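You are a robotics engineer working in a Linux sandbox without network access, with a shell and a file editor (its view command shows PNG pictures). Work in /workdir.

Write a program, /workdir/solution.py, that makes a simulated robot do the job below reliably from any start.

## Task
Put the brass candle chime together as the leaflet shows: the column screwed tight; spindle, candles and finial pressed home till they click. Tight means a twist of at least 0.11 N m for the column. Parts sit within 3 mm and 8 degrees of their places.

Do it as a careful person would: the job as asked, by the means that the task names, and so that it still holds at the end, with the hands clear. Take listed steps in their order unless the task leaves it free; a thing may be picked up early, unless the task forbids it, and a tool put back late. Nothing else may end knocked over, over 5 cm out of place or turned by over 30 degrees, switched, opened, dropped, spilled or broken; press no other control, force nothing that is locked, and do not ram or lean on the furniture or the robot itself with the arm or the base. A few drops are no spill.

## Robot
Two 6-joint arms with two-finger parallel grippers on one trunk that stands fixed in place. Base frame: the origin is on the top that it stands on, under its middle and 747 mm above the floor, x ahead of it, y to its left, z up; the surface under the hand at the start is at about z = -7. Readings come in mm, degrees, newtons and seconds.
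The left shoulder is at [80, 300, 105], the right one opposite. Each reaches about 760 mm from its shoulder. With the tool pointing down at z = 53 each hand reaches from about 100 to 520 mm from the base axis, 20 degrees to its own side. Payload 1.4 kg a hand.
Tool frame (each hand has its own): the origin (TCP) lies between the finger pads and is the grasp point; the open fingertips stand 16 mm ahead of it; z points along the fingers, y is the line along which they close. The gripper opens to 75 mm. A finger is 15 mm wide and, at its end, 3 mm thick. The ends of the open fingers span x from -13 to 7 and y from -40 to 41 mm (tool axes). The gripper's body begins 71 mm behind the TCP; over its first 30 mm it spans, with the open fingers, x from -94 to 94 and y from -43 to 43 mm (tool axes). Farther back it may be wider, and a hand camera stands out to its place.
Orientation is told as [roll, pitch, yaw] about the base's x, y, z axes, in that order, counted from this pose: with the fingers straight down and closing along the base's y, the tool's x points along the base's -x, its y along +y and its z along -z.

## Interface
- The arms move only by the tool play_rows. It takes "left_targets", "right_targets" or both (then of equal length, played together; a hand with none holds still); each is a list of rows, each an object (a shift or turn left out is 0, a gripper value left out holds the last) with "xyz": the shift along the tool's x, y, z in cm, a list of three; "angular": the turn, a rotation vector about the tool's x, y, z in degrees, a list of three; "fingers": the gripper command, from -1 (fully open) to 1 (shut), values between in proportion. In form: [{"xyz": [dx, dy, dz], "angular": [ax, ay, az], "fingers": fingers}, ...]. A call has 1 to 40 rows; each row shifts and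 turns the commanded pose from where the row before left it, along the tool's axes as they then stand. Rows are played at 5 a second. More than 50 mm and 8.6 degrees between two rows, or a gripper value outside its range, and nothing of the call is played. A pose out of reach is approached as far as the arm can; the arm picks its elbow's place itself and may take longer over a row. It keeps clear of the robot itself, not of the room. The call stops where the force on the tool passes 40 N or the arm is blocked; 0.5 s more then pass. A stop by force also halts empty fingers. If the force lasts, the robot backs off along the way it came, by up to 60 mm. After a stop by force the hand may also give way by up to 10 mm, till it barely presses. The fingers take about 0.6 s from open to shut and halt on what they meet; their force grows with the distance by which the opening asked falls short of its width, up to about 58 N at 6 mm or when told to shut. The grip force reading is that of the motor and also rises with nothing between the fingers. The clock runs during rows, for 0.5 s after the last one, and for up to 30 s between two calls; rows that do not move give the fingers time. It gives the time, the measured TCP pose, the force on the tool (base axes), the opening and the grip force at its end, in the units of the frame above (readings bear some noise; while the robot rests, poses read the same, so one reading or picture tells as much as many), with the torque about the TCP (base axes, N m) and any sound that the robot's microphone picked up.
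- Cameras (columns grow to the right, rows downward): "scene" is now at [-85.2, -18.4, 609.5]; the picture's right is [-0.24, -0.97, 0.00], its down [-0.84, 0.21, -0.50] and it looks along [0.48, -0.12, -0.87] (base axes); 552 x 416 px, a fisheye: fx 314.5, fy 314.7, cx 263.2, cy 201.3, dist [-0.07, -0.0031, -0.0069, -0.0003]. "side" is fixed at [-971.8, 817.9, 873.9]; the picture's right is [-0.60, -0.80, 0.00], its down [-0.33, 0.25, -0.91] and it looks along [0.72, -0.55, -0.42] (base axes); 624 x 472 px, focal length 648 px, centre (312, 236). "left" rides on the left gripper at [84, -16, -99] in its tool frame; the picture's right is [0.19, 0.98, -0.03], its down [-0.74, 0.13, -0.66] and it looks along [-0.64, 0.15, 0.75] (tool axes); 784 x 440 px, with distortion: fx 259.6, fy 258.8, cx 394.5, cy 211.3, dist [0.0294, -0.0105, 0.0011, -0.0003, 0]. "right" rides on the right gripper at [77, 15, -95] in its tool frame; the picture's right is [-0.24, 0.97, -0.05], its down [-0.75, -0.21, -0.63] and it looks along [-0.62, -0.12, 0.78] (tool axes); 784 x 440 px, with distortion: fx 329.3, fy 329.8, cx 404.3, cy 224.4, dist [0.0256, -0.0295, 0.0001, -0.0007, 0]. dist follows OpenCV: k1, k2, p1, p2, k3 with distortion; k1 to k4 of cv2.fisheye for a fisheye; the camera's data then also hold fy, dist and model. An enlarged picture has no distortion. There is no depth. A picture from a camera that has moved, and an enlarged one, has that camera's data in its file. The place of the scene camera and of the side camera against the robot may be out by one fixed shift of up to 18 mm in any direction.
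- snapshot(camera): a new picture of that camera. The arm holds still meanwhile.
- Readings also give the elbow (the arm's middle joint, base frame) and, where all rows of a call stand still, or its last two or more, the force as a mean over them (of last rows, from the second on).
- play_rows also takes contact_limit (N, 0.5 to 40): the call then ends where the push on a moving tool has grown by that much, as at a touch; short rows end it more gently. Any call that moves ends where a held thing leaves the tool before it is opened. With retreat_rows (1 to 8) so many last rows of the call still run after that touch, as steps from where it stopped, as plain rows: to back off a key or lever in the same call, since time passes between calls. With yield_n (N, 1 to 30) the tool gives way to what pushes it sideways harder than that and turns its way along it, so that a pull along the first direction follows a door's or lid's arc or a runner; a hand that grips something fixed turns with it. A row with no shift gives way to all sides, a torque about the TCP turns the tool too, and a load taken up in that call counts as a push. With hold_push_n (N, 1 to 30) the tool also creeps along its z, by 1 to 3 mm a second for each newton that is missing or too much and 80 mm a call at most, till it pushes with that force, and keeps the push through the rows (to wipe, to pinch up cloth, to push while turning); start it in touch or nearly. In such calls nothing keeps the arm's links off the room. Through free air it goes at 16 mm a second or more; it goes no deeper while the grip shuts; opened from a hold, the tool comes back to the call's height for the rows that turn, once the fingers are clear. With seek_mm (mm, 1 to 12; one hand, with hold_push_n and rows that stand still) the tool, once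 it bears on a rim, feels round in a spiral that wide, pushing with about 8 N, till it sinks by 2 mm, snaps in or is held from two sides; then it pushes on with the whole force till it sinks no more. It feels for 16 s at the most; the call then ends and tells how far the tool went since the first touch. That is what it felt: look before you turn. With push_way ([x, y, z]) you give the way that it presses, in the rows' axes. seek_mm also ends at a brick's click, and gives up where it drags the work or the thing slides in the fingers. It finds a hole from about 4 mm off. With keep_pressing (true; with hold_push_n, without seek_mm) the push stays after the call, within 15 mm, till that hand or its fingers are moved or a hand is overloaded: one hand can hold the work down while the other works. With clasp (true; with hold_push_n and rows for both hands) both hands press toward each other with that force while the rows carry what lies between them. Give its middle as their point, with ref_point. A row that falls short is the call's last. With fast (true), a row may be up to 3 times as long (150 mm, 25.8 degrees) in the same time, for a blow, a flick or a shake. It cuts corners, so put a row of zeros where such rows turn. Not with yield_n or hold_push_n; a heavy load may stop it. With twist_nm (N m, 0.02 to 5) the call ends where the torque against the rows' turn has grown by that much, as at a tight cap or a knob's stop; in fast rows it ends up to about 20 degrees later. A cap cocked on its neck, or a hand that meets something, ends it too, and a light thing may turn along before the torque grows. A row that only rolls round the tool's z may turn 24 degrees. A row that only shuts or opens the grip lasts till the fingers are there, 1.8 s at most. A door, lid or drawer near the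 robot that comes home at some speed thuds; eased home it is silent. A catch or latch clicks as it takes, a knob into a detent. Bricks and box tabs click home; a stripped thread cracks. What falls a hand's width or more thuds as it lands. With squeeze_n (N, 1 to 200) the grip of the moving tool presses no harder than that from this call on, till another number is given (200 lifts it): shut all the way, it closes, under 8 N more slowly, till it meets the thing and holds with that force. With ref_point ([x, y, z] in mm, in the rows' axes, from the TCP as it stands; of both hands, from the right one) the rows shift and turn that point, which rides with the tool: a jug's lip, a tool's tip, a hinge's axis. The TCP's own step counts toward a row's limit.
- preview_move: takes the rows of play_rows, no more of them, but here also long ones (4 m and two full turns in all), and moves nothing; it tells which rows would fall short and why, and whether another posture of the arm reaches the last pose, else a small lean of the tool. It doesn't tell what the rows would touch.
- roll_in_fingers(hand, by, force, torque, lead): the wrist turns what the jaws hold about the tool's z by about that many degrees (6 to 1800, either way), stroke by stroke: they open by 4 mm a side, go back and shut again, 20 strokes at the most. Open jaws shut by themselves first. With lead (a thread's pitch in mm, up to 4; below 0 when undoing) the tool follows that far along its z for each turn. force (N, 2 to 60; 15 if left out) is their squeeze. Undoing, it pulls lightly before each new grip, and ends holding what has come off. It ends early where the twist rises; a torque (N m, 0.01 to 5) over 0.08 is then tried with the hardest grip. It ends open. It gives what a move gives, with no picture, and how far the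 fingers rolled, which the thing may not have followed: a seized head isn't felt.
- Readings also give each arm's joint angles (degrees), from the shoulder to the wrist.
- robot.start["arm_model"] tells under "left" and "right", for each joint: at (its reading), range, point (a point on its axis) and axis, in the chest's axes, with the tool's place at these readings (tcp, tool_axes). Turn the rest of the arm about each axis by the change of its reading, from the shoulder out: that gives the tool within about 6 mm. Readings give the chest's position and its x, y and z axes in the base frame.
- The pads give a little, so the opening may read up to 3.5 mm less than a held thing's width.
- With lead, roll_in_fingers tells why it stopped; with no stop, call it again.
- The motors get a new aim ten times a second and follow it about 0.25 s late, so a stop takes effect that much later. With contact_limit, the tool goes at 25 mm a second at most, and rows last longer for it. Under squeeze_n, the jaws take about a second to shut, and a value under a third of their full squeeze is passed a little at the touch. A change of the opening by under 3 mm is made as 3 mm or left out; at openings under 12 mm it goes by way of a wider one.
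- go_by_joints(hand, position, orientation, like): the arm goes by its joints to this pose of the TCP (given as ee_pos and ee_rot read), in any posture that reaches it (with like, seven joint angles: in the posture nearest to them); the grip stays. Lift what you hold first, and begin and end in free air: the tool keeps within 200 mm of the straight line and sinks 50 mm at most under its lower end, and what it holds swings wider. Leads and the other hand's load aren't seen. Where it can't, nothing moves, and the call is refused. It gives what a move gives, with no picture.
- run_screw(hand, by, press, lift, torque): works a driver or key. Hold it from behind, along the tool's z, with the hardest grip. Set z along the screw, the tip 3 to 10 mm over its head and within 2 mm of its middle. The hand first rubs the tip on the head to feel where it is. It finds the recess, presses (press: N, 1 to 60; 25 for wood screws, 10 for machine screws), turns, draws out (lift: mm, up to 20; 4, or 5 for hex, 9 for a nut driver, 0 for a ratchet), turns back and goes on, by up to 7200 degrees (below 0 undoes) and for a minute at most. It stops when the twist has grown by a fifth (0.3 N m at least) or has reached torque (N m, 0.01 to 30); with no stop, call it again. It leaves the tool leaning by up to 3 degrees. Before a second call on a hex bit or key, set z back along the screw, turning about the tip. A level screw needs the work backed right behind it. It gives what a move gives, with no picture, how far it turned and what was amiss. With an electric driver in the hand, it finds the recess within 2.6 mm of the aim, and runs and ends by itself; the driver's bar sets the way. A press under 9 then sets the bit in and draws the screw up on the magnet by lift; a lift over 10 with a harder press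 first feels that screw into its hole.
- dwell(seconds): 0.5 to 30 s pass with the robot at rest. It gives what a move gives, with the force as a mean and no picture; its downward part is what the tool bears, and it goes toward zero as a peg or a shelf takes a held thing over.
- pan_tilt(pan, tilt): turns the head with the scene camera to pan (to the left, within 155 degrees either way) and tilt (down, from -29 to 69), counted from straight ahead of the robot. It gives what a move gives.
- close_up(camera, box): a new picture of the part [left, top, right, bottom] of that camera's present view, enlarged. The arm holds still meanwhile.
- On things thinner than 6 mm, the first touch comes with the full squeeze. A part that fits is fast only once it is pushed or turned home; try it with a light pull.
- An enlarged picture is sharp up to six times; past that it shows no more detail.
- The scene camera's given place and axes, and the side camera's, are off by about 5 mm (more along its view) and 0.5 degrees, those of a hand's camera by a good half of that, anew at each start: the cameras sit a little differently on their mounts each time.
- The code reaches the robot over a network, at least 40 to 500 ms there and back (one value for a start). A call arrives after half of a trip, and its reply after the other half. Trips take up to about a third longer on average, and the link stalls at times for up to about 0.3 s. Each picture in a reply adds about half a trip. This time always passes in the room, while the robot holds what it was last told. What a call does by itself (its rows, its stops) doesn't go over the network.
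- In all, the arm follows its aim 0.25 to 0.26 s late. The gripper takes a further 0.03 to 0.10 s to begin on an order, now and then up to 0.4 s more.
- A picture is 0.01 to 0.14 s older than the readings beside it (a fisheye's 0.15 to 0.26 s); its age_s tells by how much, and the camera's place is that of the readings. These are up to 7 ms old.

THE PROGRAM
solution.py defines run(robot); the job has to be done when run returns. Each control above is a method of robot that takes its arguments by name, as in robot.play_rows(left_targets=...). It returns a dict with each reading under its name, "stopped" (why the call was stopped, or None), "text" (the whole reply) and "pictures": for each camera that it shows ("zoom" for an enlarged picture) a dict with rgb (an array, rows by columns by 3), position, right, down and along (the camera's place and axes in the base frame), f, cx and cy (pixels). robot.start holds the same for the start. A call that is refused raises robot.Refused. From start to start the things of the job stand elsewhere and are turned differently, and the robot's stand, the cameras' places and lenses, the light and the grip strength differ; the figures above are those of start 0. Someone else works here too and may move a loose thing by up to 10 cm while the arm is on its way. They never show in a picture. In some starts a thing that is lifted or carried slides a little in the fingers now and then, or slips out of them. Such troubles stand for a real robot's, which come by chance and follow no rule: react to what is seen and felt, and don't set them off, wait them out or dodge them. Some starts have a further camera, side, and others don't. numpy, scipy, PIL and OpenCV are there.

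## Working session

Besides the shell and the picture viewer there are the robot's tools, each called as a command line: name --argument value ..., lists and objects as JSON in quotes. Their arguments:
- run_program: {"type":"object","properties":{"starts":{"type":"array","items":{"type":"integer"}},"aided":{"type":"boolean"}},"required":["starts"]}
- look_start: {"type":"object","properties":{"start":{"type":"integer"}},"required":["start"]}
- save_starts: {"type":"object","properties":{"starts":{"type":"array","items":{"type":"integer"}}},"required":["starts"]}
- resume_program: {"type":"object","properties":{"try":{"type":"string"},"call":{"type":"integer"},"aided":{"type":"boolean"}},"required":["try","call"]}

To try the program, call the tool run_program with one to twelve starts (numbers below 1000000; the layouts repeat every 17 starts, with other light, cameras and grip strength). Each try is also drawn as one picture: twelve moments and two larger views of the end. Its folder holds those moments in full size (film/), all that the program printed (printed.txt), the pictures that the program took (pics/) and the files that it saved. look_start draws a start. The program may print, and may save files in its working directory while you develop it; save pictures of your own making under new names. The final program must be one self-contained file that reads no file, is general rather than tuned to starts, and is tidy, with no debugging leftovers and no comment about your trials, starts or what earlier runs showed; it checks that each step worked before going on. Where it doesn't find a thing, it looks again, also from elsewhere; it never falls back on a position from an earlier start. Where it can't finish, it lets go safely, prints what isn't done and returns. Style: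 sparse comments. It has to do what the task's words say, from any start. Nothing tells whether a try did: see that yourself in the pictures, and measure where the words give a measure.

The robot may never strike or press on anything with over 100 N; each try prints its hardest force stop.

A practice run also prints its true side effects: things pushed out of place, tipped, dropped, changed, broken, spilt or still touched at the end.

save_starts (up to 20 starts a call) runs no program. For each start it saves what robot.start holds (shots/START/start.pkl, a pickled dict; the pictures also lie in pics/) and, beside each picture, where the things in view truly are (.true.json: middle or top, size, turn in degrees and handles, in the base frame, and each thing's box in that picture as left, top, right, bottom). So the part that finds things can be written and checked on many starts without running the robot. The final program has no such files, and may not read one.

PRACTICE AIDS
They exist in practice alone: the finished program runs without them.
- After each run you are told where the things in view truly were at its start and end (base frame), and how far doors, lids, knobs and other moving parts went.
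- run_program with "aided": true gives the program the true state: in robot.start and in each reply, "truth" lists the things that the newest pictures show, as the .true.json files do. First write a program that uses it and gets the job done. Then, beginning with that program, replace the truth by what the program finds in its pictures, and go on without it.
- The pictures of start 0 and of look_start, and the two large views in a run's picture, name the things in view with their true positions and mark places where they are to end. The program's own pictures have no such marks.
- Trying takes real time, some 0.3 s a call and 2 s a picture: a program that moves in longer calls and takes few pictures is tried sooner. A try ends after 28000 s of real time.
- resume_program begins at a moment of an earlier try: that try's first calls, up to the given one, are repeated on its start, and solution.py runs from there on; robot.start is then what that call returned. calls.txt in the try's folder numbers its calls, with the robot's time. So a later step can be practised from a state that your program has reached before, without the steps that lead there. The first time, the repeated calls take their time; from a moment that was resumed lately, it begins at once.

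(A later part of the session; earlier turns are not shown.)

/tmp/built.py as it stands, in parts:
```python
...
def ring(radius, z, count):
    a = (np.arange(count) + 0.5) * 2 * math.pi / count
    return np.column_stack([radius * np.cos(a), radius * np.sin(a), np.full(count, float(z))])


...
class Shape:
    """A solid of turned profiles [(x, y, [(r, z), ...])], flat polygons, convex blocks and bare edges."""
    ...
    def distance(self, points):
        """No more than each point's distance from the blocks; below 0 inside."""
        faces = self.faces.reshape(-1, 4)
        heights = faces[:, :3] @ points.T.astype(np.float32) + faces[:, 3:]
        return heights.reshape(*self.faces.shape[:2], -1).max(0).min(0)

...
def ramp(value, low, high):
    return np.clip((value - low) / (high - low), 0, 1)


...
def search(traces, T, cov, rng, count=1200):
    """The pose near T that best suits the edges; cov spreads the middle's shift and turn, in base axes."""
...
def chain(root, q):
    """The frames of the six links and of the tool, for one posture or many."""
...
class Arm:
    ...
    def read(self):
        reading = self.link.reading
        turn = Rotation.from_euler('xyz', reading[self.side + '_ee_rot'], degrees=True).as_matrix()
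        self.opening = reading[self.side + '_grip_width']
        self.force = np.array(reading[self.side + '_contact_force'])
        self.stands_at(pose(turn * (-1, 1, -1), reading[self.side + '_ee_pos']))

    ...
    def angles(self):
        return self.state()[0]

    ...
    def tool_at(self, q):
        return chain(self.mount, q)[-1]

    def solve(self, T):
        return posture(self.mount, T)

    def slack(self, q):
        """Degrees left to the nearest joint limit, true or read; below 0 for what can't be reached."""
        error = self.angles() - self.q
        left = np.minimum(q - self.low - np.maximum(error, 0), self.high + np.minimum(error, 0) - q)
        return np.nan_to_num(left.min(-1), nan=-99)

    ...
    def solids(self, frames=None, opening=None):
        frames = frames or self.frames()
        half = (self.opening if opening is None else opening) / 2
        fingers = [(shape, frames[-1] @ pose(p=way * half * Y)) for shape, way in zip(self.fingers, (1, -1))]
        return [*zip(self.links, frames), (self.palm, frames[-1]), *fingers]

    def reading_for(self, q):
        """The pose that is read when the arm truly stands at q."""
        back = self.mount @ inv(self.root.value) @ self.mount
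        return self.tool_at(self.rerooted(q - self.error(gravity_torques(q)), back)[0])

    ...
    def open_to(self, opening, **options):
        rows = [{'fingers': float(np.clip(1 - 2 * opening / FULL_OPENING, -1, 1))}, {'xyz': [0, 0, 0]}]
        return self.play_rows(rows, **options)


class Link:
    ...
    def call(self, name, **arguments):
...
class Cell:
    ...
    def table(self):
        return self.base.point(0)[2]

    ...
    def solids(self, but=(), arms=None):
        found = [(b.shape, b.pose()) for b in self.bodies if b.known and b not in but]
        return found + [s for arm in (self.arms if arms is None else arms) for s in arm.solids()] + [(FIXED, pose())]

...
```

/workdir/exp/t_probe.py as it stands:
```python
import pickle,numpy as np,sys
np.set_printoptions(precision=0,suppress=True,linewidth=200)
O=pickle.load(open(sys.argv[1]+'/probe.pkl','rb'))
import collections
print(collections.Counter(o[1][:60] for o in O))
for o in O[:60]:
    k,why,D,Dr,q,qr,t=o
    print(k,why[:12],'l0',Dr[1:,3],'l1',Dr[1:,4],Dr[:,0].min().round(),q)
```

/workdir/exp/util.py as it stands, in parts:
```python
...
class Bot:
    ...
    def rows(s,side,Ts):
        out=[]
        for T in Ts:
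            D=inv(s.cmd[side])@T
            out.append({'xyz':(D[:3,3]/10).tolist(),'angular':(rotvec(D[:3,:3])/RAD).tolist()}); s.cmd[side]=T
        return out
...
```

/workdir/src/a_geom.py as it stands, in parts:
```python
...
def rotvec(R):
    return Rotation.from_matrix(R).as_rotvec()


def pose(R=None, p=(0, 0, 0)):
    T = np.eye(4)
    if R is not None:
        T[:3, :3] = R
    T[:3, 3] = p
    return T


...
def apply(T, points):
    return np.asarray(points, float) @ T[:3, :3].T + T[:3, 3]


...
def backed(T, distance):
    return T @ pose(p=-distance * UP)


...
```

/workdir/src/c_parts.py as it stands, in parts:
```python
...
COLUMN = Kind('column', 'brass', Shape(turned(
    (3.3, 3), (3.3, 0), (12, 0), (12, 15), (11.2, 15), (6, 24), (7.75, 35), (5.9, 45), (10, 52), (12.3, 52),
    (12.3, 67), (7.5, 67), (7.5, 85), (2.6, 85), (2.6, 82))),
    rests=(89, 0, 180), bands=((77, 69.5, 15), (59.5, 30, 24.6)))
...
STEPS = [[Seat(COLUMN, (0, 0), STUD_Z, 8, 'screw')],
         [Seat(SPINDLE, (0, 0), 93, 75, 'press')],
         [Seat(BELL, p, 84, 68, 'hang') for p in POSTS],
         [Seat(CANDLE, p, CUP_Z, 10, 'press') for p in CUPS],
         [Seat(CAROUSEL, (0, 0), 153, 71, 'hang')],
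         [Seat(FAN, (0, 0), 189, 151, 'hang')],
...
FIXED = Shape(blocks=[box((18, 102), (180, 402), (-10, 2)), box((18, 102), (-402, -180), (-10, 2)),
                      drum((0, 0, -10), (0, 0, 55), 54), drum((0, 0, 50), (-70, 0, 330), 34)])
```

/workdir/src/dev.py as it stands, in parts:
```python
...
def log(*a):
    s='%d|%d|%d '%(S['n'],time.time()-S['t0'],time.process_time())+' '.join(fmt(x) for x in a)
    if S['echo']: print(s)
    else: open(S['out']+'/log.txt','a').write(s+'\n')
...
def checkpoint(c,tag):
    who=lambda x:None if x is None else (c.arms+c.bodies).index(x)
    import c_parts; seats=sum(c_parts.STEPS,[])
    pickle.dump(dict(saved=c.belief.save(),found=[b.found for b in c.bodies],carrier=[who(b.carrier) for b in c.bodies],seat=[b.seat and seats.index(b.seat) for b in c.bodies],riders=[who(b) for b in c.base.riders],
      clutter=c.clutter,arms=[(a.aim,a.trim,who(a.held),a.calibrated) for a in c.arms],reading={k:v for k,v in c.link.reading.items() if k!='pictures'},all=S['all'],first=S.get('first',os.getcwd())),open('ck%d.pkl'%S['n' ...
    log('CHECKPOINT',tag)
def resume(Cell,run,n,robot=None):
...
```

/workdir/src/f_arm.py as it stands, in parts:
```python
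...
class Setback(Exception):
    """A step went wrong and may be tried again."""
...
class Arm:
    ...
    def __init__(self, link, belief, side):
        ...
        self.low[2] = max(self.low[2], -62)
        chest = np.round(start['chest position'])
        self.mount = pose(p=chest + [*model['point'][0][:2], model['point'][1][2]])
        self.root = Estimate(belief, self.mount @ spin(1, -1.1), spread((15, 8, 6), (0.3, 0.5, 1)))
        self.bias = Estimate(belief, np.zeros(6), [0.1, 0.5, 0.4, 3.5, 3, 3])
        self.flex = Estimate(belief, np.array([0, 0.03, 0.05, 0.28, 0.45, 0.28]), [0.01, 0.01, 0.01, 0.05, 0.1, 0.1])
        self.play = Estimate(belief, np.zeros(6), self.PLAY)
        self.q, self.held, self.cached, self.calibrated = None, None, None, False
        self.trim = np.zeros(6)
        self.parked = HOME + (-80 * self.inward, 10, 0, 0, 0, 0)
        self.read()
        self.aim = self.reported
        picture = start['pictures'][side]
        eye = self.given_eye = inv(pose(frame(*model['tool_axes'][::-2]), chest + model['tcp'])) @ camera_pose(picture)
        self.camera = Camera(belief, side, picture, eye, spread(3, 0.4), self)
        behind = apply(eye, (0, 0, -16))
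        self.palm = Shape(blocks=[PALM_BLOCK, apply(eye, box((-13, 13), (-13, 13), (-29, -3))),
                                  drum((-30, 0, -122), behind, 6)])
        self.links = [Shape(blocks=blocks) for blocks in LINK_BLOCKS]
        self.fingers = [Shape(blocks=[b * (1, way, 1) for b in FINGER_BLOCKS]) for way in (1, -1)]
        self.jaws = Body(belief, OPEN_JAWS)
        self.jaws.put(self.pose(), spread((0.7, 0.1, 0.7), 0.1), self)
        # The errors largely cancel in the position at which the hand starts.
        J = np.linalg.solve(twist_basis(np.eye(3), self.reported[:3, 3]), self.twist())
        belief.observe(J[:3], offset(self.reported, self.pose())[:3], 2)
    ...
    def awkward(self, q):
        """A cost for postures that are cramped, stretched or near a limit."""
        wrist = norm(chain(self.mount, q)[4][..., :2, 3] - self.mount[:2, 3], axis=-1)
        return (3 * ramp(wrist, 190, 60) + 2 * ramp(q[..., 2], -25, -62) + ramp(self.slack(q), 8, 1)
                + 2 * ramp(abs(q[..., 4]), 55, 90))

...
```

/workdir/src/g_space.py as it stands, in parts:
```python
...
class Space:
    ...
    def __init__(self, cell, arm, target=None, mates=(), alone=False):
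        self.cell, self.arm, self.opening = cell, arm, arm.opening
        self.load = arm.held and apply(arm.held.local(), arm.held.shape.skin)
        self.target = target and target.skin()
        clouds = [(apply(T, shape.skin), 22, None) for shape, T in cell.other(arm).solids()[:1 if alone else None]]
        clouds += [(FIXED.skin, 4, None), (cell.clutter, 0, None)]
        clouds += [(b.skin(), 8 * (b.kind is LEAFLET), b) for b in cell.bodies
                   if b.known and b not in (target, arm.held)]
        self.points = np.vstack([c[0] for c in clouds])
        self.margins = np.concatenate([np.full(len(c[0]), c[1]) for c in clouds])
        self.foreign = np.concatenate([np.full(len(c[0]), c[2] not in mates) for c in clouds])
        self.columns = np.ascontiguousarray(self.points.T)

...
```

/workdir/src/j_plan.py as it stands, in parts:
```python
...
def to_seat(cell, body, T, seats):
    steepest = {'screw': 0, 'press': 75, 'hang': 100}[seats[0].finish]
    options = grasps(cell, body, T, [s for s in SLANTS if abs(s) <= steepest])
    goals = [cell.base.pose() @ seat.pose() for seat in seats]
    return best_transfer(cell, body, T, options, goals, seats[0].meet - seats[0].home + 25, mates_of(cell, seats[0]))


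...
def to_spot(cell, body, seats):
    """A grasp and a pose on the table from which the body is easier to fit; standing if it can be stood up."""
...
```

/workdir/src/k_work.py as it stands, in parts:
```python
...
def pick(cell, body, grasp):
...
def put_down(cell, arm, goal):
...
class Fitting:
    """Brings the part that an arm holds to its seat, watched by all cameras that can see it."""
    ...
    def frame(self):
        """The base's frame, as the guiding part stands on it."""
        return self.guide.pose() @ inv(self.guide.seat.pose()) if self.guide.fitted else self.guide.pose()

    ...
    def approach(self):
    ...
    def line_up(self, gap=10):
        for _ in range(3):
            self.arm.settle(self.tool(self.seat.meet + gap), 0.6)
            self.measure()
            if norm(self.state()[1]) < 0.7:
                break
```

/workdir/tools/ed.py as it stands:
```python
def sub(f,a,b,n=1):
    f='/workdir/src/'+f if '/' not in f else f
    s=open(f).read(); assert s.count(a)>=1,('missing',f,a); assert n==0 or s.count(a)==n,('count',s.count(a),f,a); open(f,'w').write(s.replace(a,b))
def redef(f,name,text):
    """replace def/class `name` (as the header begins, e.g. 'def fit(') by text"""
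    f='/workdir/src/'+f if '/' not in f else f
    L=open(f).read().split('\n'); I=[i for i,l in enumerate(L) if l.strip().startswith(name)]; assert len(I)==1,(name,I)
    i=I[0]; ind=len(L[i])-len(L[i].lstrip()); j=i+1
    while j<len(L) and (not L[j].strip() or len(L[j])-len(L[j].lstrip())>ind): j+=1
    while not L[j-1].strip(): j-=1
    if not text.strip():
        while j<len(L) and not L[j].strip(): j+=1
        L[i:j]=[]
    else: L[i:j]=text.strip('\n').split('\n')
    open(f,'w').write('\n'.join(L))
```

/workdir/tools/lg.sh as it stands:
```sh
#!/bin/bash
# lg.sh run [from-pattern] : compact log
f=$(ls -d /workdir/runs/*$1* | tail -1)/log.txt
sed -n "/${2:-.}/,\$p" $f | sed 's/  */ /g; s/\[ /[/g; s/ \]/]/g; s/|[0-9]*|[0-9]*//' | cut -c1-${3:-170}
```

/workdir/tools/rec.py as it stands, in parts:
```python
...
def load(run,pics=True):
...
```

```bash
cd /workdir && python3 exp/t_probe.py runs/017_start30 | head -40 | sed 's/  */ /g'
```

```text
Counter({"the arm would meet the robot's body": 34, 'every row is in reach': 16})
8 the arm woul l0 [116. 55. 23. 66. 8.] l1 [110. 62. 37. 81. 18.] 75.0 [-25. -65. 45. 77. 0. 41.]
2 the arm woul l0 [123. 99. 13. 78. 78.] l1 [128. 110. 7. 90. 90.] 106.0 [ 29. -34. 44. 64. -25. 8.]
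3 the arm woul l0 [102. 43. 20. 8. 91.] l1 [ 99. 51. 29. 15. 107.] 77.0 [ 33. -52. 49. 77. -2. -98.]
17 the arm woul l0 [98. 37. 17. 2. 99.] l1 [ 87. 48. 28. 13. 113.] 81.0 [ 30. -52. 55. 71. -27. -72.]
25 every row is l0 [125. 71. 23. 55. 55.] l1 [119. 83. 4. 65. 65.] 87.0 [ 36. -21. 40. 80. -35. 28.]
19 the arm woul l0 [104. 40. 20. 7. 105.] l1 [ 95. 51. 32. 17. 117.] 58.0 [ 21. -37. 53. 71. -1. -91.]
18 the arm woul l0 [106. 50. 28. 77. 9.] l1 [103. 54. 32. 106. 17.] 60.0 [ 3. -22. 47. 80. -8. 87.]
25 every row is l0 [130. 66. 33. 47. 33.] l1 [116. 77. 8. 56. 44.] 75.0 [ 10. -31. 43. 75. 3. 9.]
21 the arm woul l0 [124. 79. 14. 30. 58.] l1 [116. 91. -1. 51. 67.] 34.0 [ 40. -2. 46. 66. -16. -17.]
25 every row is l0 [126. 98. 23. 79. 79.] l1 [126. 108. 8. 89. 89.] 81.0 [ -9. -13. 45. 63. 26. -8.]
22 the arm woul l0 [90. 39. 3. 28. 4.] l1 [83. 52. 10. 39. 13.] 44.0 [ 13. -50. 58. 65. -0. 21.]
22 the arm woul l0 [116. 52. 19. 7. 71.] l1 [105. 64. 24. 18. 85.] 65.0 [ 33. -39. 48. 72. 3. -55.]
23 the arm woul l0 [98. 40. 15. -2. 58.] l1 [94. 47. 21. 4. 99.] 38.0 [ 27. 3. 53. 72. -9. -68.]
25 every row is l0 [58. 28. -4. 53. 7.] l1 [63. 40. 14. 59. 28.] 75.0 [-41. -80. 65. 61. 43. 10.]
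12 the arm woul l0 [103. 76. -11. 29. 68.] l1 [105. 88. -4. 40. 75.] 97.0 [-21. -49. 52. 61. 21. -46.]
3 the arm woul l0 [124. 114. 4. 77. 87.] l1 [132. 123. 9. 87. 95.] 111.0 [ 3. -55. 48. 54. -0. -20.]
25 every row is l0 [119. 99. 7. 75. 69.] l1 [124. 109. 10. 85. 80.] 110.0 [ 26. -32. 47. 61. -16. 14.]
25 every row is l0 [129. 69. 17. 40. 41.] l1 [116. 78. 9. 62. 53.] 42.0 [ 7. 2. 44. 73. -22. 26.]
8 the arm woul l0 [109. 51. 22. 82. 6.] l1 [105. 59. 23. 97. 13.] 72.0 [-45. -48. 46. 78. -2. 60.]
25 every row is l0 [115. 106. 4. 82. 72.] l1 [125. 116. 11. 88. 84.] 106.0 [ 27. -75. 49. 54. -7. 12.]
25 every row is l0 [138. 87. 28. 46. 48.] l1 [126. 98. 7. 69. 74.] 46.0 [ -7. 1. 43. 68. 5. -18.]
13 the arm woul l0 [134. 82. 19. 59. 61.] l1 [120. 93. 1. 70. 72.] 77.0 [ 13. -36. 44. 69. 2. -7.]
25 every row is l0 [121. 63. 36. 12. 57.] l1 [116. 71. 4. 24. 65.] 61.0 [ 37. -2. 41. 80. -12. -23.]
25 every row is l0 [112. 49. 11. 9. 47.] l1 [102. 59. 13. 11. 58.] 47.0 [ 17. -22. 50. 71. 14. -51.]
25 every row is l0 [114. 95. 15. 76. 50.] l1 [120. 106. 26. 88. 61.] 82.0 [ 2. -34. 50. 58. -14. 26.]
9 the arm woul l0 [107. 91. -6. 71. 62.] l1 [114. 102. -2. 80. 73.] 86.0 [ 12. -36. 52. 57. -27. 20.]
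21 the arm woul l0 [86. 25. -5. 34. -0.] l1 [78. 37. -2. 46. 0.] 35.0 [ 28. -32. 59. 70. -26. 46.]
21 the arm woul l0 [124. 115. 10. 93. 93.] l1 [135. 125. 9. 104. 104.] 105.0 [ -9. -31. 47. 55. 26. -17.]
2 the arm woul l0 [126. 106. 18. 85. 85.] l1 [130. 117. 12. 96. 96.] 116.0 [ 21. -39. 44. 63. -20. 1.]
11 the arm woul l0 [125. 116. 4. 90. 90.] l1 [135. 126. 16. 100. 100.] 97.0 [ 20. -40. 54. 43. -13. 4.]
25 every row is l0 [114. 53. 16. 74. 8.] l1 [102. 62. 21. 91. 13.] 48.0 [ 10. -24. 50. 71. -22. 64.]
15 the arm woul l0 [80. 37. -2. 2. 84.] l1 [76. 51. 8. 14. 94.] 73.0 [ 31. -53. 61. 63. -28. -46.]
9 the arm woul l0 [133. 124. 2. 103. 103.] l1 [141. 132. 6. 111. 111.] 116.0 [ 29. -53. 50. 47. -20. -2.]
25 every row is l0 [97. 80. -2. 22. 78.] l1 [102. 91. 12. 32. 81.] 80.0 [ -8. -43. 56. 54. 24. -51.]
24 the arm woul l0 [128. 119. 13. 93. 95.] l1 [136. 127. 11. 102. 102.] 98.0 [ 4. -18. 47. 55. -5. -9.]
25 every row is l0 [101. 74. 7. 54. 49.] l1 [106. 85. -4. 64. 61.] 76.0 [-19. -38. 53. 61. 21. -3.]
15 the arm woul l0 [117. 53. 18. 78. 5.] l1 [101. 65. 18. 89. 18.] 61.0 [-36. -37. 50. 71. 14. 31.]
0 the arm woul l0 [116. 88. 8. 43. 71.] l1 [118. 99. 0. 55. 76.] 110.0 [ -5. -58. 48. 63. -0. -27.]
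20 the arm woul l0 [101. 43. 13. -1. 41.] l1 [99. 50. 18. 6. 70.] 44.0 [-39. -17. 50. 76. 24. -72.]
```

```bash
cd /workdir && tools/lg.sh 014 | tail -20; tools/lg.sh 013 | tail -22; cat tools/rec.py
```

```text
60 right -54 [150. 0. -2.92]
63 sight #1 r/colu:0.81(260) [0.3 0.3 1.2] [1.7 2.5 2.] 0.00 1.00
64 sight #2 r/parto:0.81(188) [-1.3 -1.1 -2.5] [0.9 0.8 1.2] 0.05 0.72
64 sight #4 r/colu:0.81(260) [0.1 0. -0.1] [0.8 0.7 0.7] 0.00 1.00
66 settle [-0.23 -1.56 -0.73] [0.01 0.04 -0.15 -0.21 -0.15 -0.11]
67 settle [-1.2 1.7 -0.07] [-0.38 -0.04 -0.15 -0.09 -0.07 -0.71]
68 sight #5 r/colu:0.77(260) [0.6 0.5 -0.1] [1.1 1.5 1.] 0.00 1.00
69 >> play_rows None [right hand out of reach, approached as far as the arm can: row 2 (row 2: the arm would meet the robot's body; short by 5.0 mm and 0.0 degrees)]
70 sight #6 r/colu:0.75(260) [0.6 -0.3 -0.1] [0.9 1. 0.8] 0.00 1.00
70 grasp miss [-1.22 -2.29 17.49]
71 >> play_rows None [right hand out of reach, approached as far as the arm can: row 2 (row 2: the arm would meet the robot's body; short by 6.0 mm and 0.0 degrees)]
72 sight #7 r/colu:0.78(260) [0.2 -0. -0.] [0.8 0.8 0.7] 0.00 1.00
72 grasp miss [-0.82 -1.74 17.21]
73 >> play_rows None [right hand out of reach, approached as far as the arm can: row 2 (row 2: the arm would meet the robot's body; short by 6.0 mm and 0.0 degrees)]
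74 sight #8 r/colu:0.76(260) [0.1 0.2 0.4] [0.8 0.7 0.7] 0.00 1.00
74 grasp miss [-0.8 -1.24 17.12]
75 closed 0.00 24.60 [-0.2 -0.6 0.8]
39 sight #31 l/base:0.85(259) [0.9 1.5 -0.2] [2.7 1.8 2.8] 0.00 1.00
39 sight #32 l/base:0.86(260) [0.3 -0.8 0.] [2. 2.4 3.7] 0.00 1.00
41 sight #33 r/jaws:0.90(124) [3. 3.4 -2.9] [3.2 3.2 3.3] 0.00 1.00
42 sight #34 r/base:0.73(260) [6.8 3.1 10.] [11.7 6.5 12.8] 0.00 1.00
44 sight #35 r/base:0.82(260) [-2.2 2.5 0.3] [5.1 4.3 5.] 0.00 1.00
47 sight #36 r/base:0.75(260) [-0.8 0.2 -0.6] [2.3 3.1 3.6] 0.00 1.00
50 sight #37 r/base:0.86(258) [0.8 -0.5 1.2] [2.5 3.1 2.5] 0.00 0.99
52 sight #38 r/base:0.81(260) [0.4 -0.1 0.3] [2.7 1.8 2.7] 0.00 1.00
54 sight #39 r/base:0.88(260) [0.2 -0.7 -0.5] [2.8 1.9 2.4] 0.00 1.00
56 sight #40 s/base:0.83(260) [-1.4 -0.1 1.3] [0.7 0.7 0.8] 0.00 1.00
56 sight #41 r/jaws:0.90(124) [0. 0. 0.] [3.2 3.2 3.3] 0.00 1.00
56 sight #42 r/base:0.74(260) [-1. -0.4 -2.2] [11.8 6.6 12.8] 0.00 1.00
56 sight #43 r/base:0.82(260) [-2.6 2.9 0.2] [5.1 4.3 5.] 0.00 1.00
56 sight #44 r/base:0.74(260) [-0.1 0.1 -0.7] [2.3 3.1 3.6] 0.00 1.00
56 sight #45 r/base:0.85(258) [1. -0.5 0.7] [2.5 3.1 2.5] 0.00 0.99
56 sight #46 r/base:0.78(260) [0.1 -0. 0.3] [2.7 1.8 2.7] 0.00 1.00
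56 sight #47 r/base:0.88(260) [0.2 -0.5 -0.3] [2.8 1.9 2.4] 0.00 1.00
60 CHECKPOINT surveyed
60 right -54 [150. 0. -2.92]
63 sight #63 r/colu:0.81(260) [0.1 0.1 1.7] [1.7 2.5 2.] 0.00 1.00
64 sight #64 r/parto:0.82(190) [-0.8 -1.3 -2.6] [0.9 0.8 1.2] 0.02 0.73
64 sight #66 r/colu:0.77(260) [-0.6 0.1 0.4] [0.8 0.7 0.7] 0.00 1.00
"""load a recorded run"""
import pickle,glob,cv2,json,os,sys
def load(run,pics=True):
    f=open(run+'/replies.pkl','rb');L=[]
    while True:
        try: L.append(pickle.load(f))
        except Exception: break
    if not pics: return L
    files=sorted(glob.glob(run+'/pics/*.png'),key=lambda s:(int(os.path.basename(s).split('_')[0]),s))
    for n,name,k,r in L:
        for c,p in r.get('pictures',{}).items():
            m=[x for x in files if x.endswith('_'+c+'.png')]
            if m: p['file']=m[0]; files.remove(m[0])
    return L
def full(r):
    r=dict(r)
    if 'pictures' in r: r['pictures']={c:dict(p,rgb=cv2.imread(p['file'])[...,::-1] if 'file' in p else __import__('numpy').zeros(p['rgb'],'uint8')) for c,p in r['pictures'].items()}
    return r
class End(BaseException): pass
class Replay:
    class Refused(Exception): pass
    def __init__(s,run,pics=True): s.L=load(run,pics); s.start=full(s.L[0][3]); s.i=0
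    def __getattr__(s,name):
        if name.startswith('_'): raise AttributeError(name)
        def f(**k):
            s.i+=1
            if 'dev' in sys.modules: sys.modules['dev'].S['n']=s.i
            if s.i>=len(s.L) or s.L[s.i][1]!=name: raise End(f'diverged at {s.i}: {name}')
            r=s.L[s.i][3]
            if 'refused' in r: raise s.Refused(r['refused'])
            return full(r)
        return f
```

```bash
cd /workdir && cat > /tmp/a.py <<'EOF'
import sys; sys.path[:0]=['/workdir/src','/workdir/tools']
from k_work import *
import rec
dev.S['out']='/tmp'
c=dev.resume(Cell,'013_start30',60); a=c.arms[1]
L=rec.load('runs/014_start30',False)
G=[Shape(blocks=[FIXED.corners[i:j]]) for i,j in((8,16),(16,32),(32,48))]
for n,name,k,r in L:
    if n in (67,69,71,73):
        c.link.reading=r; a.read()
        for q in (a.q,a.angles()):
            S=a.solids(chain(a.mount,q)); P=[g.skin for g in G]+[apply(T,s.skin) for s,T in S[:2]]
            D=np.array([[s.distance(apply(inv(T),p)).min() for p in P] for s,T in S[3:]])
            print(n,q.round(),a.tool_at(q)[:3,3].round(),D.min(0).round(),[apply(T,s.corners)[:,2].min().round() for s,T in S[-3:]],a.opening)
        print([apply(T,s.corners)[apply(T,s.corners)[:,2].argsort()[:5]].round() for s,T in a.solids(chain(a.mount,a.q))[-2:]] if n==73 else '')
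print(c.table())
EOF
python3 /tmp/a.py
```

```text
67 [ 92. -31.  57.  62. -34.  91.] [ 111. -160.   39.] [22. 60. 40. 29. 38.] [np.float64(61.0), np.float64(23.0), np.float64(22.0)] 41.0
67 [ 96. -28.  57.  61. -35.  91.] [ 104. -154.   38.] [19. 61. 35. 31. 37.] [np.float64(57.0), np.float64(22.0), np.float64(22.0)] 41.0

69 [ 90. -31.  59.  59. -34.  89.] [ 115. -158.   33.] [22. 60. 42. 31. 44.] [np.float64(54.0), np.float64(17.0), np.float64(16.0)] 41.0
69 [ 94. -28.  58.  59. -35.  88.] [ 109. -153.   32.] [19. 57. 32. 32. 44.] [np.float64(50.0), np.float64(16.0), np.float64(16.0)] 41.0

71 [ 90. -30.  59.  59. -34.  88.] [ 116. -159.   33.] [23. 61. 41. 30. 44.] [np.float64(54.0), np.float64(17.0), np.float64(16.0)] 41.0
71 [ 94. -28.  58.  59. -35.  88.] [ 109. -154.   32.] [20. 58. 32. 32. 44.] [np.float64(50.0), np.float64(16.0), np.float64(16.0)] 41.0

73 [ 90. -31.  59.  59. -34.  88.] [ 116. -159.   33.] [23. 61. 42. 30. 43.] [np.float64(54.0), np.float64(17.0), np.float64(15.0)] 41.0
73 [ 94. -28.  58.  59. -35.  88.] [ 109. -154.   32.] [20. 58. 32. 32. 44.] [np.float64(50.0), np.float64(16.0), np.float64(16.0)] 41.0
[array([[ 120., -138.,   17.],
       [ 120., -136.,   17.],
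       [ 132., -138.,   25.],
       [ 132., -136.,   25.],
       [ 103., -139.,   42.]]), array([[ 121., -182.,   15.],
       [ 121., -179.,   16.],
       [ 133., -182.,   23.],
       [ 133., -179.,   24.],
       [ 104., -188.,   40.]])]
-2.92333704904879
```

```bash
cd /workdir && cat > solution.py <<'EOF'
import sys,pickle,re; sys.path.insert(0,'/workdir/src')
from k_work import *
def run(robot):
    c=dev.resume(Cell,'013_start30',60,robot); a=c.arms[1]; rng=c.rng; out=[]; dev.log=lambda *a:0
    a.open_to(41)
    q0=np.array([94,-28,58,59,-35,88.]); T0=a.tool_at(q0)
    Q0=a.solve(np.array([backed(T0,d) for d in np.linspace(30,-20,26)]))
    for j in range(6):
      for d in (-16,-8,-3,0,3,8,16):
        Q=Q0+d*np.eye(6)[j]
        top=HOME+Q[0]*(1,0,0,0,0,1); way=[*np.linspace(a.angles(),top,7)[1:],*np.linspace(top,Q[0],9)[1:-1],*Q]; rows=[]; aim=a.aim
        for w in way:
            T=a.reading_for(w); s=inv(aim)@T; aim=T; rows.append({'xyz':(s[:3,3]/10).tolist(),'angular':(rotvec(s[:3,:3])/RAD).tolist()})
        try: t=c.link.call('preview_move',right_targets=rows)['text']
        except Setback as e: t=str(e)
        m=re.search(r'\(row (\d+): ([^;]*);',t)
        print((int(m[1])-15,m[2][-8:]) if m else '-',end=' ')
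      print()
EOF
```

```text
(no output)
```

resume_program --try "013_start30" --call 60

```text
start 30: the program ran to its end; ended at 160 s after 43 calls; force stops 0; side effects: none; picture: runs/018_start30/film.png
truly, at the start (base frame, mm): chime base middle [365.0, -6.0, 46.0], turned -30.0 degrees; boat carousel middle [238.0, -296.0, 44.0], turned 51.0 degrees; fan wheel middle [359.0, -323.0, 16.0], turned -30.0 degrees; bell middle [191.0, 245.0, 11.0], turned 80.0 degrees; bell middle [463.0, 133.0, 19.0], turned -131.0 degrees; column middle [143.0, -151.0, 8.0], turned 6.0 degrees; spindle middle [413.0, -196.0, 61.0], turned -92.0 degrees; finial middle [326.0, -420.0, 6.0], turned -103.0 degrees; chime candle middle [339.0, 277.0, 46.0], turned -128.0 degrees; chime candle middle [417.0, 256.0, 46.0], turned 29.0 degrees; chime candle middle [322.0, 168.0, 46.0], turned -174.0 degrees; chime candle middle [388.0, 147.0, 46.0], turned 23.0 degrees; brass parts board middle [335.0, -273.0, 8.0], turned -92.0 degrees; candle board middle [402.0, 190.0, 8.0], turned -108.0 degrees; yellow napkin middle [459.0, 615.0, 11.0], its own corners [[353.0, 680.0, 0.0], [373.0, 588.0, -4.0], [497.0, 510.0, -1.0], [500.0, 666.0, 0.0]], 33% lying open; leaflet middle [617.0, -22.0, 128.0], turned -97.0 degrees
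truly, at the end (base frame, mm): chime base middle [365.0, -6.0, 46.0], turned -30.0 degrees; boat carousel middle [238.0, -296.0, 44.0], turned 51.0 degrees; fan wheel middle [359.0, -323.0, 16.0], turned -30.0 degrees; bell middle [191.0, 245.0, 11.0], turned 80.0 degrees; bell middle [463.0, 133.0, 19.0], turned -131.0 degrees; column middle [143.0, -151.0, 8.0], turned 6.0 degrees; spindle middle [413.0, -196.0, 61.0], turned -92.0 degrees; finial middle [326.0, -420.0, 6.0], turned -103.0 degrees; chime candle middle [339.0, 277.0, 46.0], turned -128.0 degrees; chime candle middle [417.0, 256.0, 46.0], turned 29.0 degrees; chime candle middle [322.0, 168.0, 46.0], turned -174.0 degrees; chime candle middle [388.0, 147.0, 46.0], turned 23.0 degrees; orange t-shirt middle [129.0, -661.0, 31.0], its own corners (two of the hem, then the upper outer ends) [[83.0, -659.0, -1.0], [122.0, -672.0, -3.0], [162.0, -740.0, -3.0], [126.0, -557.0, -3.0]], the middle of its top edge [184.0, -656.0, 3.0], 20% lying open; yellow napkin middle [459.0, 615.0, 11.0], its own corners [[353.0, 680.0, 0.0], [373.0, 588.0, -4.0], [497.0, 510.0, -1.0], [500.0, 666.0, 0.0]], 33% lying open; brass parts board middle [335.0, -273.0, 8.0], turned -92.0 degrees
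- - (19, "t's body") (14, "t's body") (10, "t's body") (5, "t's body") (-1, "t's body") 
- - - (14, "t's body") (7, "t's body") (-1, "t's body") (-1, "t's body") 
- - - (14, "t's body") (-1, "t's body") (-2, "t's body") (-3, "t's body") 
- - - (14, "t's body") (7, "t's body") (0, "t's body") (-1, "t's body") 
- - - (14, "t's body") (2, "t's body") (-1, "t's body") (-1, "t's body") 
- (22, "t's body") (14, "t's body") (14, "t's body") (15, "t's body") (15, "t's body") (21, "t's body")
```

```bash
cd /workdir && cat > solution.py <<'EOF'
import sys,pickle,re; sys.path.insert(0,'/workdir/src')
from k_work import *
def run(robot):
    c=dev.resume(Cell,'013_start30',60,robot); a=c.arms[1]; rng=c.rng; out=[]; dev.log=lambda *a:0
    a.open_to(0)
    for y in (-140,-155,-170,-185,-200,-230,-370,-400,-415,-430,-445):
      print(y,end=': ')
      for x in (40,70,90,105,120,135,150,180):
        d=np.array([x-80,y+300,0.])
        Q=[pose(frame(-UP,-d),(x,y,z+16)) for z in np.linspace(40,-10,26)]; q0=a.solve(Q[0])
        top=HOME+q0*(1,0,0,0,0,1); way=[a.reading_for(w) for w in [*np.linspace(a.angles(),top,7)[1:],*np.linspace(top,q0,9)[1:-1]]]
        if a.slack(q0)<0:
            Q=[pose(frame(-UP,d),(x,y,z+16)) for z in np.linspace(40,-10,26)]; q0=a.solve(Q[0])
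            top=HOME+q0*(1,0,0,0,0,1); way=[a.reading_for(w) for w in [*np.linspace(a.angles(),top,7)[1:],*np.linspace(top,q0,9)[1:-1]]]
        rows=[]; aim=a.aim
        for T in way+Q:
            s=inv(aim)@T; aim=T; rows.append({'xyz':(s[:3,3]/10).tolist(),'angular':(rotvec(s[:3,:3])/RAD).tolist()})
        try: t=c.link.call('preview_move',right_targets=rows)['text']
        except Setback as e: t=str(e)
        m=re.search(r'\(row (\d+): ([^;]*);',t)
        print('%3d%s'%(40-2*(int(m[1])-14),m[2][-1:]) if m else '   -',end=' ')
      print()
EOF
```

```text
(no output)
```

resume_program --try "013_start30" --call 60

```text
start 30: the program ran to its end; ended at 169 s after 89 calls; force stops 0; side effects: none; picture: runs/019_start30/film.png
truly, at the start (base frame, mm): chime base middle [365.0, -6.0, 46.0], turned -30.0 degrees; boat carousel middle [238.0, -296.0, 44.0], turned 51.0 degrees; fan wheel middle [359.0, -323.0, 16.0], turned -30.0 degrees; bell middle [191.0, 245.0, 11.0], turned 80.0 degrees; bell middle [463.0, 133.0, 19.0], turned -131.0 degrees; column middle [143.0, -151.0, 8.0], turned 6.0 degrees; spindle middle [413.0, -196.0, 61.0], turned -92.0 degrees; finial middle [326.0, -420.0, 6.0], turned -103.0 degrees; chime candle middle [339.0, 277.0, 46.0], turned -128.0 degrees; chime candle middle [417.0, 256.0, 46.0], turned 29.0 degrees; chime candle middle [322.0, 168.0, 46.0], turned -174.0 degrees; chime candle middle [388.0, 147.0, 46.0], turned 23.0 degrees; brass parts board middle [335.0, -273.0, 8.0], turned -92.0 degrees; candle board middle [402.0, 190.0, 8.0], turned -108.0 degrees; yellow napkin middle [459.0, 615.0, 11.0], its own corners [[353.0, 680.0, 0.0], [373.0, 588.0, -4.0], [497.0, 510.0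, -1.0], [500.0, 666.0, 0.0]], 33% lying open; leaflet middle [617.0, -22.0, 128.0], turned -97.0 degrees
truly, at the end (base frame, mm): chime base middle [365.0, -6.0, 46.0], turned -30.0 degrees; boat carousel middle [238.0, -296.0, 44.0], turned 51.0 degrees; fan wheel middle [359.0, -323.0, 16.0], turned -30.0 degrees; bell middle [191.0, 245.0, 11.0], turned 80.0 degrees; bell middle [463.0, 133.0, 19.0], turned -131.0 degrees; column middle [143.0, -151.0, 8.0], turned 6.0 degrees; spindle middle [413.0, -196.0, 61.0], turned -92.0 degrees; finial middle [326.0, -420.0, 6.0], turned -103.0 degrees; chime candle middle [339.0, 277.0, 46.0], turned -128.0 degrees; chime candle middle [417.0, 256.0, 46.0], turned 29.0 degrees; chime candle middle [322.0, 168.0, 46.0], turned -174.0 degrees; chime candle middle [388.0, 147.0, 46.0], turned 23.0 degrees; orange t-shirt middle [129.0, -661.0, 31.0], its own corners (two of the hem, then the upper outer ends) [[83.0, -659.0, -1.0], [122.0, -672.0, -3.0], [162.0, -740.0, -3.0], [126.0, -557.0, -3.0]], the middle of its top edge [184.0, -656.0, 3.0], 20% lying open; yellow napkin middle [459.0, 615.0, 11.0], its own corners [[353.0, 680.0, 0.0], [373.0, 588.0, -4.0], [497.0, 510.0, -1.0], [500.0, 666.0, 0.0]], 33% lying open; brass parts board middle [335.0, -273.0, 8.0], turned -92.0 degrees
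-140:  24y  26y  20y   8y    -    -    -    - 
-155:  40y  40y  40y  40y  34y  14y    -    - 
-170:  40y  40y  40y  40y  40y  40y  30y    - 
-185:  42y  42y  40y  40y  40y  40y  40y   2y 
-200:  42y  42y  42y  42y  40y  40y  40y  32y 
-230:  42y  42y  42y  42y  42y  42y  40y  40y 
-370:  40y  40y  40y  40y  40y  40y  40y    - 
-400:  40y  40y  40y  40y  40y  40y    -    - 
-415:  40y  40y  40y  40y    -    -    -    - 
-430:    -    -    -    -    -    -    -    - 
-445:    -    -    -    -    -    -    -    -
```

```bash
cd /workdir && cat > solution.py <<'EOF'
import sys,pickle,re; sys.path.insert(0,'/workdir/src')
from k_work import *
def run(robot):
    c=dev.resume(Cell,'013_start30',60,robot); a=c.arms[1]; rng=c.rng; out=[]; dev.log=lambda *a:0
    a.open_to(0)
    for y in (-140,-155,-170,-185,-200,-230,-370,-400,-415,-430):
      print(y,end=': ')
      for x in (40,70,90,105,120,135,150,180):
        d=np.array([x-80,y+300,0.])
        Q=[pose(frame(-UP,np.cross(UP,d)*np.sign(d[1])),(x,y,z+16)) for z in np.linspace(40,-10,26)]; q0=a.solve(Q[0])
        top=HOME+q0*(1,0,0,0,0,1); way=[a.reading_for(w) for w in [*np.linspace(a.angles(),top,7)[1:],*np.linspace(top,q0,9)[1:-1]]]
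        rows=[]; aim=a.aim
        for T in way+Q:
            s=inv(aim)@T; aim=T; rows.append({'xyz':(s[:3,3]/10).tolist(),'angular':(rotvec(s[:3,:3])/RAD).tolist()})
        try: t=c.link.call('preview_move',right_targets=rows)['text']
        except Setback as e: t=str(e)
        m=re.search(r'\(row (\d+): ([^;]*);',t)
        print('%3d%s'%(40-2*(int(m[1])-14),m[2][-1:]) if m else '   -',end=' ')
      print()
EOF
```

```text
(no output)
```

resume_program --try "013_start30" --call 60

```text
start 30: the program ran to its end; ended at 167 s after 81 calls; force stops 0; side effects: none; picture: runs/020_start30/film.png
truly, at the start (base frame, mm): chime base middle [365.0, -6.0, 46.0], turned -30.0 degrees; boat carousel middle [238.0, -296.0, 44.0], turned 51.0 degrees; fan wheel middle [359.0, -323.0, 16.0], turned -30.0 degrees; bell middle [191.0, 245.0, 11.0], turned 80.0 degrees; bell middle [463.0, 133.0, 19.0], turned -131.0 degrees; column middle [143.0, -151.0, 8.0], turned 6.0 degrees; spindle middle [413.0, -196.0, 61.0], turned -92.0 degrees; finial middle [326.0, -420.0, 6.0], turned -103.0 degrees; chime candle middle [339.0, 277.0, 46.0], turned -128.0 degrees; chime candle middle [417.0, 256.0, 46.0], turned 29.0 degrees; chime candle middle [322.0, 168.0, 46.0], turned -174.0 degrees; chime candle middle [388.0, 147.0, 46.0], turned 23.0 degrees; brass parts board middle [335.0, -273.0, 8.0], turned -92.0 degrees; candle board middle [402.0, 190.0, 8.0], turned -108.0 degrees; yellow napkin middle [459.0, 615.0, 11.0], its own corners [[353.0, 680.0, 0.0], [373.0, 588.0, -4.0], [497.0, 510.0, -1.0], [500.0, 666.0, 0.0]], 33% lying open; leaflet middle [617.0, -22.0, 128.0], turned -97.0 degrees
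truly, at the end (base frame, mm): chime base middle [365.0, -6.0, 46.0], turned -30.0 degrees; boat carousel middle [238.0, -296.0, 44.0], turned 51.0 degrees; fan wheel middle [359.0, -323.0, 16.0], turned -30.0 degrees; bell middle [191.0, 245.0, 11.0], turned 80.0 degrees; bell middle [463.0, 133.0, 19.0], turned -131.0 degrees; column middle [143.0, -151.0, 8.0], turned 6.0 degrees; spindle middle [413.0, -196.0, 61.0], turned -92.0 degrees; finial middle [326.0, -420.0, 6.0], turned -103.0 degrees; chime candle middle [339.0, 277.0, 46.0], turned -128.0 degrees; chime candle middle [417.0, 256.0, 46.0], turned 29.0 degrees; chime candle middle [322.0, 168.0, 46.0], turned -174.0 degrees; chime candle middle [388.0, 147.0, 46.0], turned 23.0 degrees; orange t-shirt middle [129.0, -661.0, 31.0], its own corners (two of the hem, then the upper outer ends) [[83.0, -659.0, -1.0], [122.0, -672.0, -3.0], [162.0, -740.0, -3.0], [126.0, -557.0, -3.0]], the middle of its top edge [184.0, -656.0, 3.0], 20% lying open; yellow napkin middle [459.0, 615.0, 11.0], its own corners [[353.0, 680.0, 0.0], [373.0, 588.0, -4.0], [497.0, 510.0, -1.0], [500.0, 666.0, 0.0]], 33% lying open; brass parts board middle [335.0, -273.0, 8.0], turned -92.0 degrees
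-140:    -    -    -    -    -    -    -    - 
-155:    -    -    -    -    -    -    -    - 
-170:  -2y   8y  -8y    -    -    -    -    - 
-185:  40y  40y  26y  -2y    -    -    -    - 
-200:  40y  40y  40y  28y    -    -    -    - 
-230:  40y  40y  40y  40y  40y  36y    -    - 
-370:  40y  40y  40y  40y  40y  20y    -    - 
-400:  40y  40y  40y  12y    -    -    -    - 
-415:  22y  38y  12y    -    -    -    -    - 
-430:    -  -6y    -    -    -    -    -    -
```

```bash
cd /workdir
python3 - <<'EOF'
import sys; sys.path.insert(0,'tools')
from ed import *
s=open('src/c_parts.py').read().rstrip('\n')+'''
GUARDED = Shape(blocks=[np.vstack([ring(r, z, 10) + (64, way * y, 0) for y in (248, 350)
                                   for r, z in ((80, -10), (78, 15), (68, 45), (40, 70))]) for way in (1, -1)])
'''
open('src/c_parts.py','w').write(s)
sub('g_space.py',"[(FIXED.skin, 4, None), (cell.clutter, 0, None)]","[(FIXED.skin, 4, None), (GUARDED.skin, 2, None), (cell.clutter, 0, None)]")
sub('f_arm.py',"""                self.aim = self.reported
                break
""","""                self.aim = self.reported
                break
            if 'out of reach' in reply['text']:
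                self.refused.append(self.angles())
                raise Setback(f'the {self.side} arm fell short')
""")
sub('f_arm.py',"self.trim = np.zeros(6)\n        self.parked","self.trim, self.refused = np.zeros(6), []\n        self.parked")
sub('f_arm.py',"""                + 2 * ramp(abs(q[..., 4]), 55, 90))""","""                + 2 * ramp(abs(q[..., 4]), 55, 90) + sum(8 * ramp(norm(q - bad, axis=-1), 25, 0) for bad in self.refused))""")
sub('f_arm.py','cramped, stretched or near a limit','cramped, stretched, near a limit or like one that fell short')
EOF
cat > solution.py <<'EOF'
import sys,pickle,re; sys.path.insert(0,'/workdir/src')
from k_work import *
def run(robot):
    c=dev.resume(Cell,'013_start30',60,robot); body=c.all(COLUMN)[0]; seats=STEPS[0]
    cost,g,goal=to_spot(c,body,seats); dev.log(g.arm.side,g.slant,goal[:3,3])
    pick(c,body,g); dev.checkpoint(c,'picked')
    put_down(c,g.arm,goal); dev.checkpoint(c,'stood')
    cost,g,k=to_seat(c,body,body.pose(),seats); dev.log(g.arm.side,g.slant,g.width)
    pick(c,body,g); dev.checkpoint(c,'picked')
    f=Fitting(c,g.arm,seats[0]); f.approach(); dev.checkpoint(c,'approached'); f.line_up(); dev.checkpoint(c,'lined')
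EOF
python3 -c "
import sys; sys.path.insert(0,'src')
import time; t=time.time()
from c_parts import *
print(time.time()-t,len(GUARDED.skin),len(FIXED.skin))"
```

```text
0.48049449920654297 1180 820
```

resume_program --try "013_start30" --call 60 --aided true

```text
start 30: the program crashed; ended at 205 s after 26 calls; force stops 0; side effects: none; picture: runs/021_start30/film.png
truly, at the start (base frame, mm): chime base middle [365.0, -6.0, 46.0], turned -30.0 degrees; boat carousel middle [238.0, -296.0, 44.0], turned 51.0 degrees; fan wheel middle [359.0, -323.0, 16.0], turned -30.0 degrees; bell middle [191.0, 245.0, 11.0], turned 80.0 degrees; bell middle [463.0, 133.0, 19.0], turned -131.0 degrees; column middle [143.0, -151.0, 8.0], turned 6.0 degrees; spindle middle [413.0, -196.0, 61.0], turned -92.0 degrees; finial middle [326.0, -420.0, 6.0], turned -103.0 degrees; chime candle middle [339.0, 277.0, 46.0], turned -128.0 degrees; chime candle middle [417.0, 256.0, 46.0], turned 29.0 degrees; chime candle middle [322.0, 168.0, 46.0], turned -174.0 degrees; chime candle middle [388.0, 147.0, 46.0], turned 23.0 degrees; brass parts board middle [335.0, -273.0, 8.0], turned -92.0 degrees; candle board middle [402.0, 190.0, 8.0], turned -108.0 degrees; yellow napkin middle [459.0, 615.0, 11.0], its own corners [[353.0, 680.0, 0.0], [373.0, 588.0, -4.0], [497.0, 510.0, -1.0], [500.0, 666.0, 0.0]], 33% lying open; leaflet middle [617.0, -22.0, 128.0], turned -97.0 degrees
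truly, at the end (base frame, mm): chime base middle [365.0, -6.0, 46.0], turned -30.0 degrees; boat carousel middle [238.0, -296.0, 44.0], turned 51.0 degrees; fan wheel middle [359.0, -323.0, 16.0], turned -30.0 degrees; bell middle [191.0, 245.0, 11.0], turned 80.0 degrees; bell middle [463.0, 133.0, 19.0], turned -131.0 degrees; column middle [270.0, 80.0, 38.0], turned 175.0 degrees; spindle middle [413.0, -196.0, 61.0], turned -92.0 degrees; finial middle [326.0, -420.0, 6.0], turned -103.0 degrees; chime candle middle [339.0, 277.0, 46.0], turned -128.0 degrees; chime candle middle [417.0, 256.0, 46.0], turned 29.0 degrees; chime candle middle [322.0, 168.0, 46.0], turned -174.0 degrees; chime candle middle [388.0, 147.0, 46.0], turned 23.0 degrees; orange t-shirt middle [129.0, -661.0, 31.0], its own corners (two of the hem, then the upper outer ends) [[83.0, -659.0, -1.0], [122.0, -672.0, -3.0], [162.0, -740.0, -3.0], [126.0, -557.0, -3.0]], the middle of its top edge [184.0, -656.0, 3.0], 20% lying open; candle board middle [402.0, 190.0, 8.0], turned -108.0 degrees; brass parts board middle [335.0, -273.0, 8.0], turned -92.0 degrees; leaflet middle [617.0, -22.0, 128.0], turned -97.0 degrees
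Traceback (most recent call last):
  File "solution.py", line 7, in run
    put_down(c,g.arm,goal); dev.checkpoint(c,'stood')
    ~~~~~~~~^^^^^^^^^^^^^^
  File "/workdir/src/k_work.py", line 94, in put_down
    let_go(cell, arm)
    ~~~~~~^^^^^^^^^^^
  File "/workdir/src/k_work.py", line 76, in let_go
    arm.glide(backed(T, HOVER))
    ~~~~~~~~~^^^^^^^^^^^^^^^^^^
  File "/workdir/src/f_arm.py", line 204, in glide
    return self.follow(self.solve(np.array([*line(self.pose(), T, step), T])) + self.trim, **options)
           ~~~~~~~~~~~^^^^^^^^^^^^^^^^^^^^^^^^^^^^^^^^^^^^^^^^^^^^^^^^^^^^^^^^^^^^^^^^^^^^^^^^^^^^^^^
  File "/workdir/src/f_arm.py", line 197, in follow
    reply = self.play_rows(self.rows_through(postures), **options)
  File "/workdir/src/f_arm.py", line 191, in play_rows
    raise Setback(f'the {self.side} arm fell short')
f_arm.Setback: the left arm fell short
```

```bash
cd /workdir && tools/lg.sh 021
```

```text
60 left -72 [270. 80. -2.92]
63 sight #1 l/colu:0.86(228) [-1.1 0.3 1.7] [2.3 2.6 2.9] 0.00 0.88
64 sight #2 l/parto:0.76(153) [-0.1 -1. -2.5] [0.9 0.8 1.2] 0.00 0.51
64 sight #3 l/carol:0.71(260) [-0.8 0.3 0.4] [0.9 0.9 1.2] 0.00 1.00
64 sight #4 l/colu:0.78(229) [-0.4 -0.1 -0.] [0.7 0.7 0.7] 0.00 0.88
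66 settle [-1.93 0.58 -1.14] [0.2 0.02 -0.27 0.16 0.11 -0.08]
67 settle [2.37 0.26 0.5] [-0.01 0.04 -0.22 0.09 0.11 -0.1]
68 sight #5 l/colu:0.81(219) [1.2 -0. 0.5] [1.9 1.3 1.2] 0.00 0.84
70 sight #6 l/colu:0.80(233) [1.4 0.4 -0.2] [1.6 1.1 1.1] 0.00 0.90
70 grasp miss [-0.79 2.11 4.41]
72 sight #7 l/colu:0.81(220) [0.8 -0. -0.5] [1.4 0.8 0.8] 0.00 0.85
72 grasp miss [0.87 -0.33 0.34]
73 closed 13.30 15 [0.2 1.2 0.]
75 sight #8 l/colu:0.81(106) [1.3 0.3 -0.6] [1.6 0.9 1.6] 0.00 0.41
75 in hand [-1.01 0.08 0.6 0.03 -0.19 0.13] 13.30
75 CHECKPOINT picked
78 sight #9 l/colu:0.78(106) [0.2 0. -0.1] [0.9 0.7 1.] 0.00 0.41
79 settle [-0.81 3.67 -7.54] [-0.08 0.15 -0.82 1.45 1.86 -1.01]
80 settle [-0.75 -1.23 0.68] [0.06 0.06 -0.59 1.2 1.83 -0.62]
81 settle [0.14 0.5 0.22] [0.03 -0.06 -0.51 0.96 1.77 -0.25]
82 down 3 [0.84 -1.4 5.4 -0.31 -0.28 0.26] [0. 1.1 -2.5]
83 down 0 [0.31 -0.98 3.01 -0.11 -0.24 0.23] [0.7 -0.5 -2.]
84 down -2 [0.02 -1.02 0.51 -0.02 -0.23 0.22] [0.8 -0.3 -1.8]
86 >> play_rows None [left hand out of reach, approached as far as the arm can: row 3 (row 3: the arm would meet the robot's body; short by 5.0 mm and 0.0 degrees)]
```

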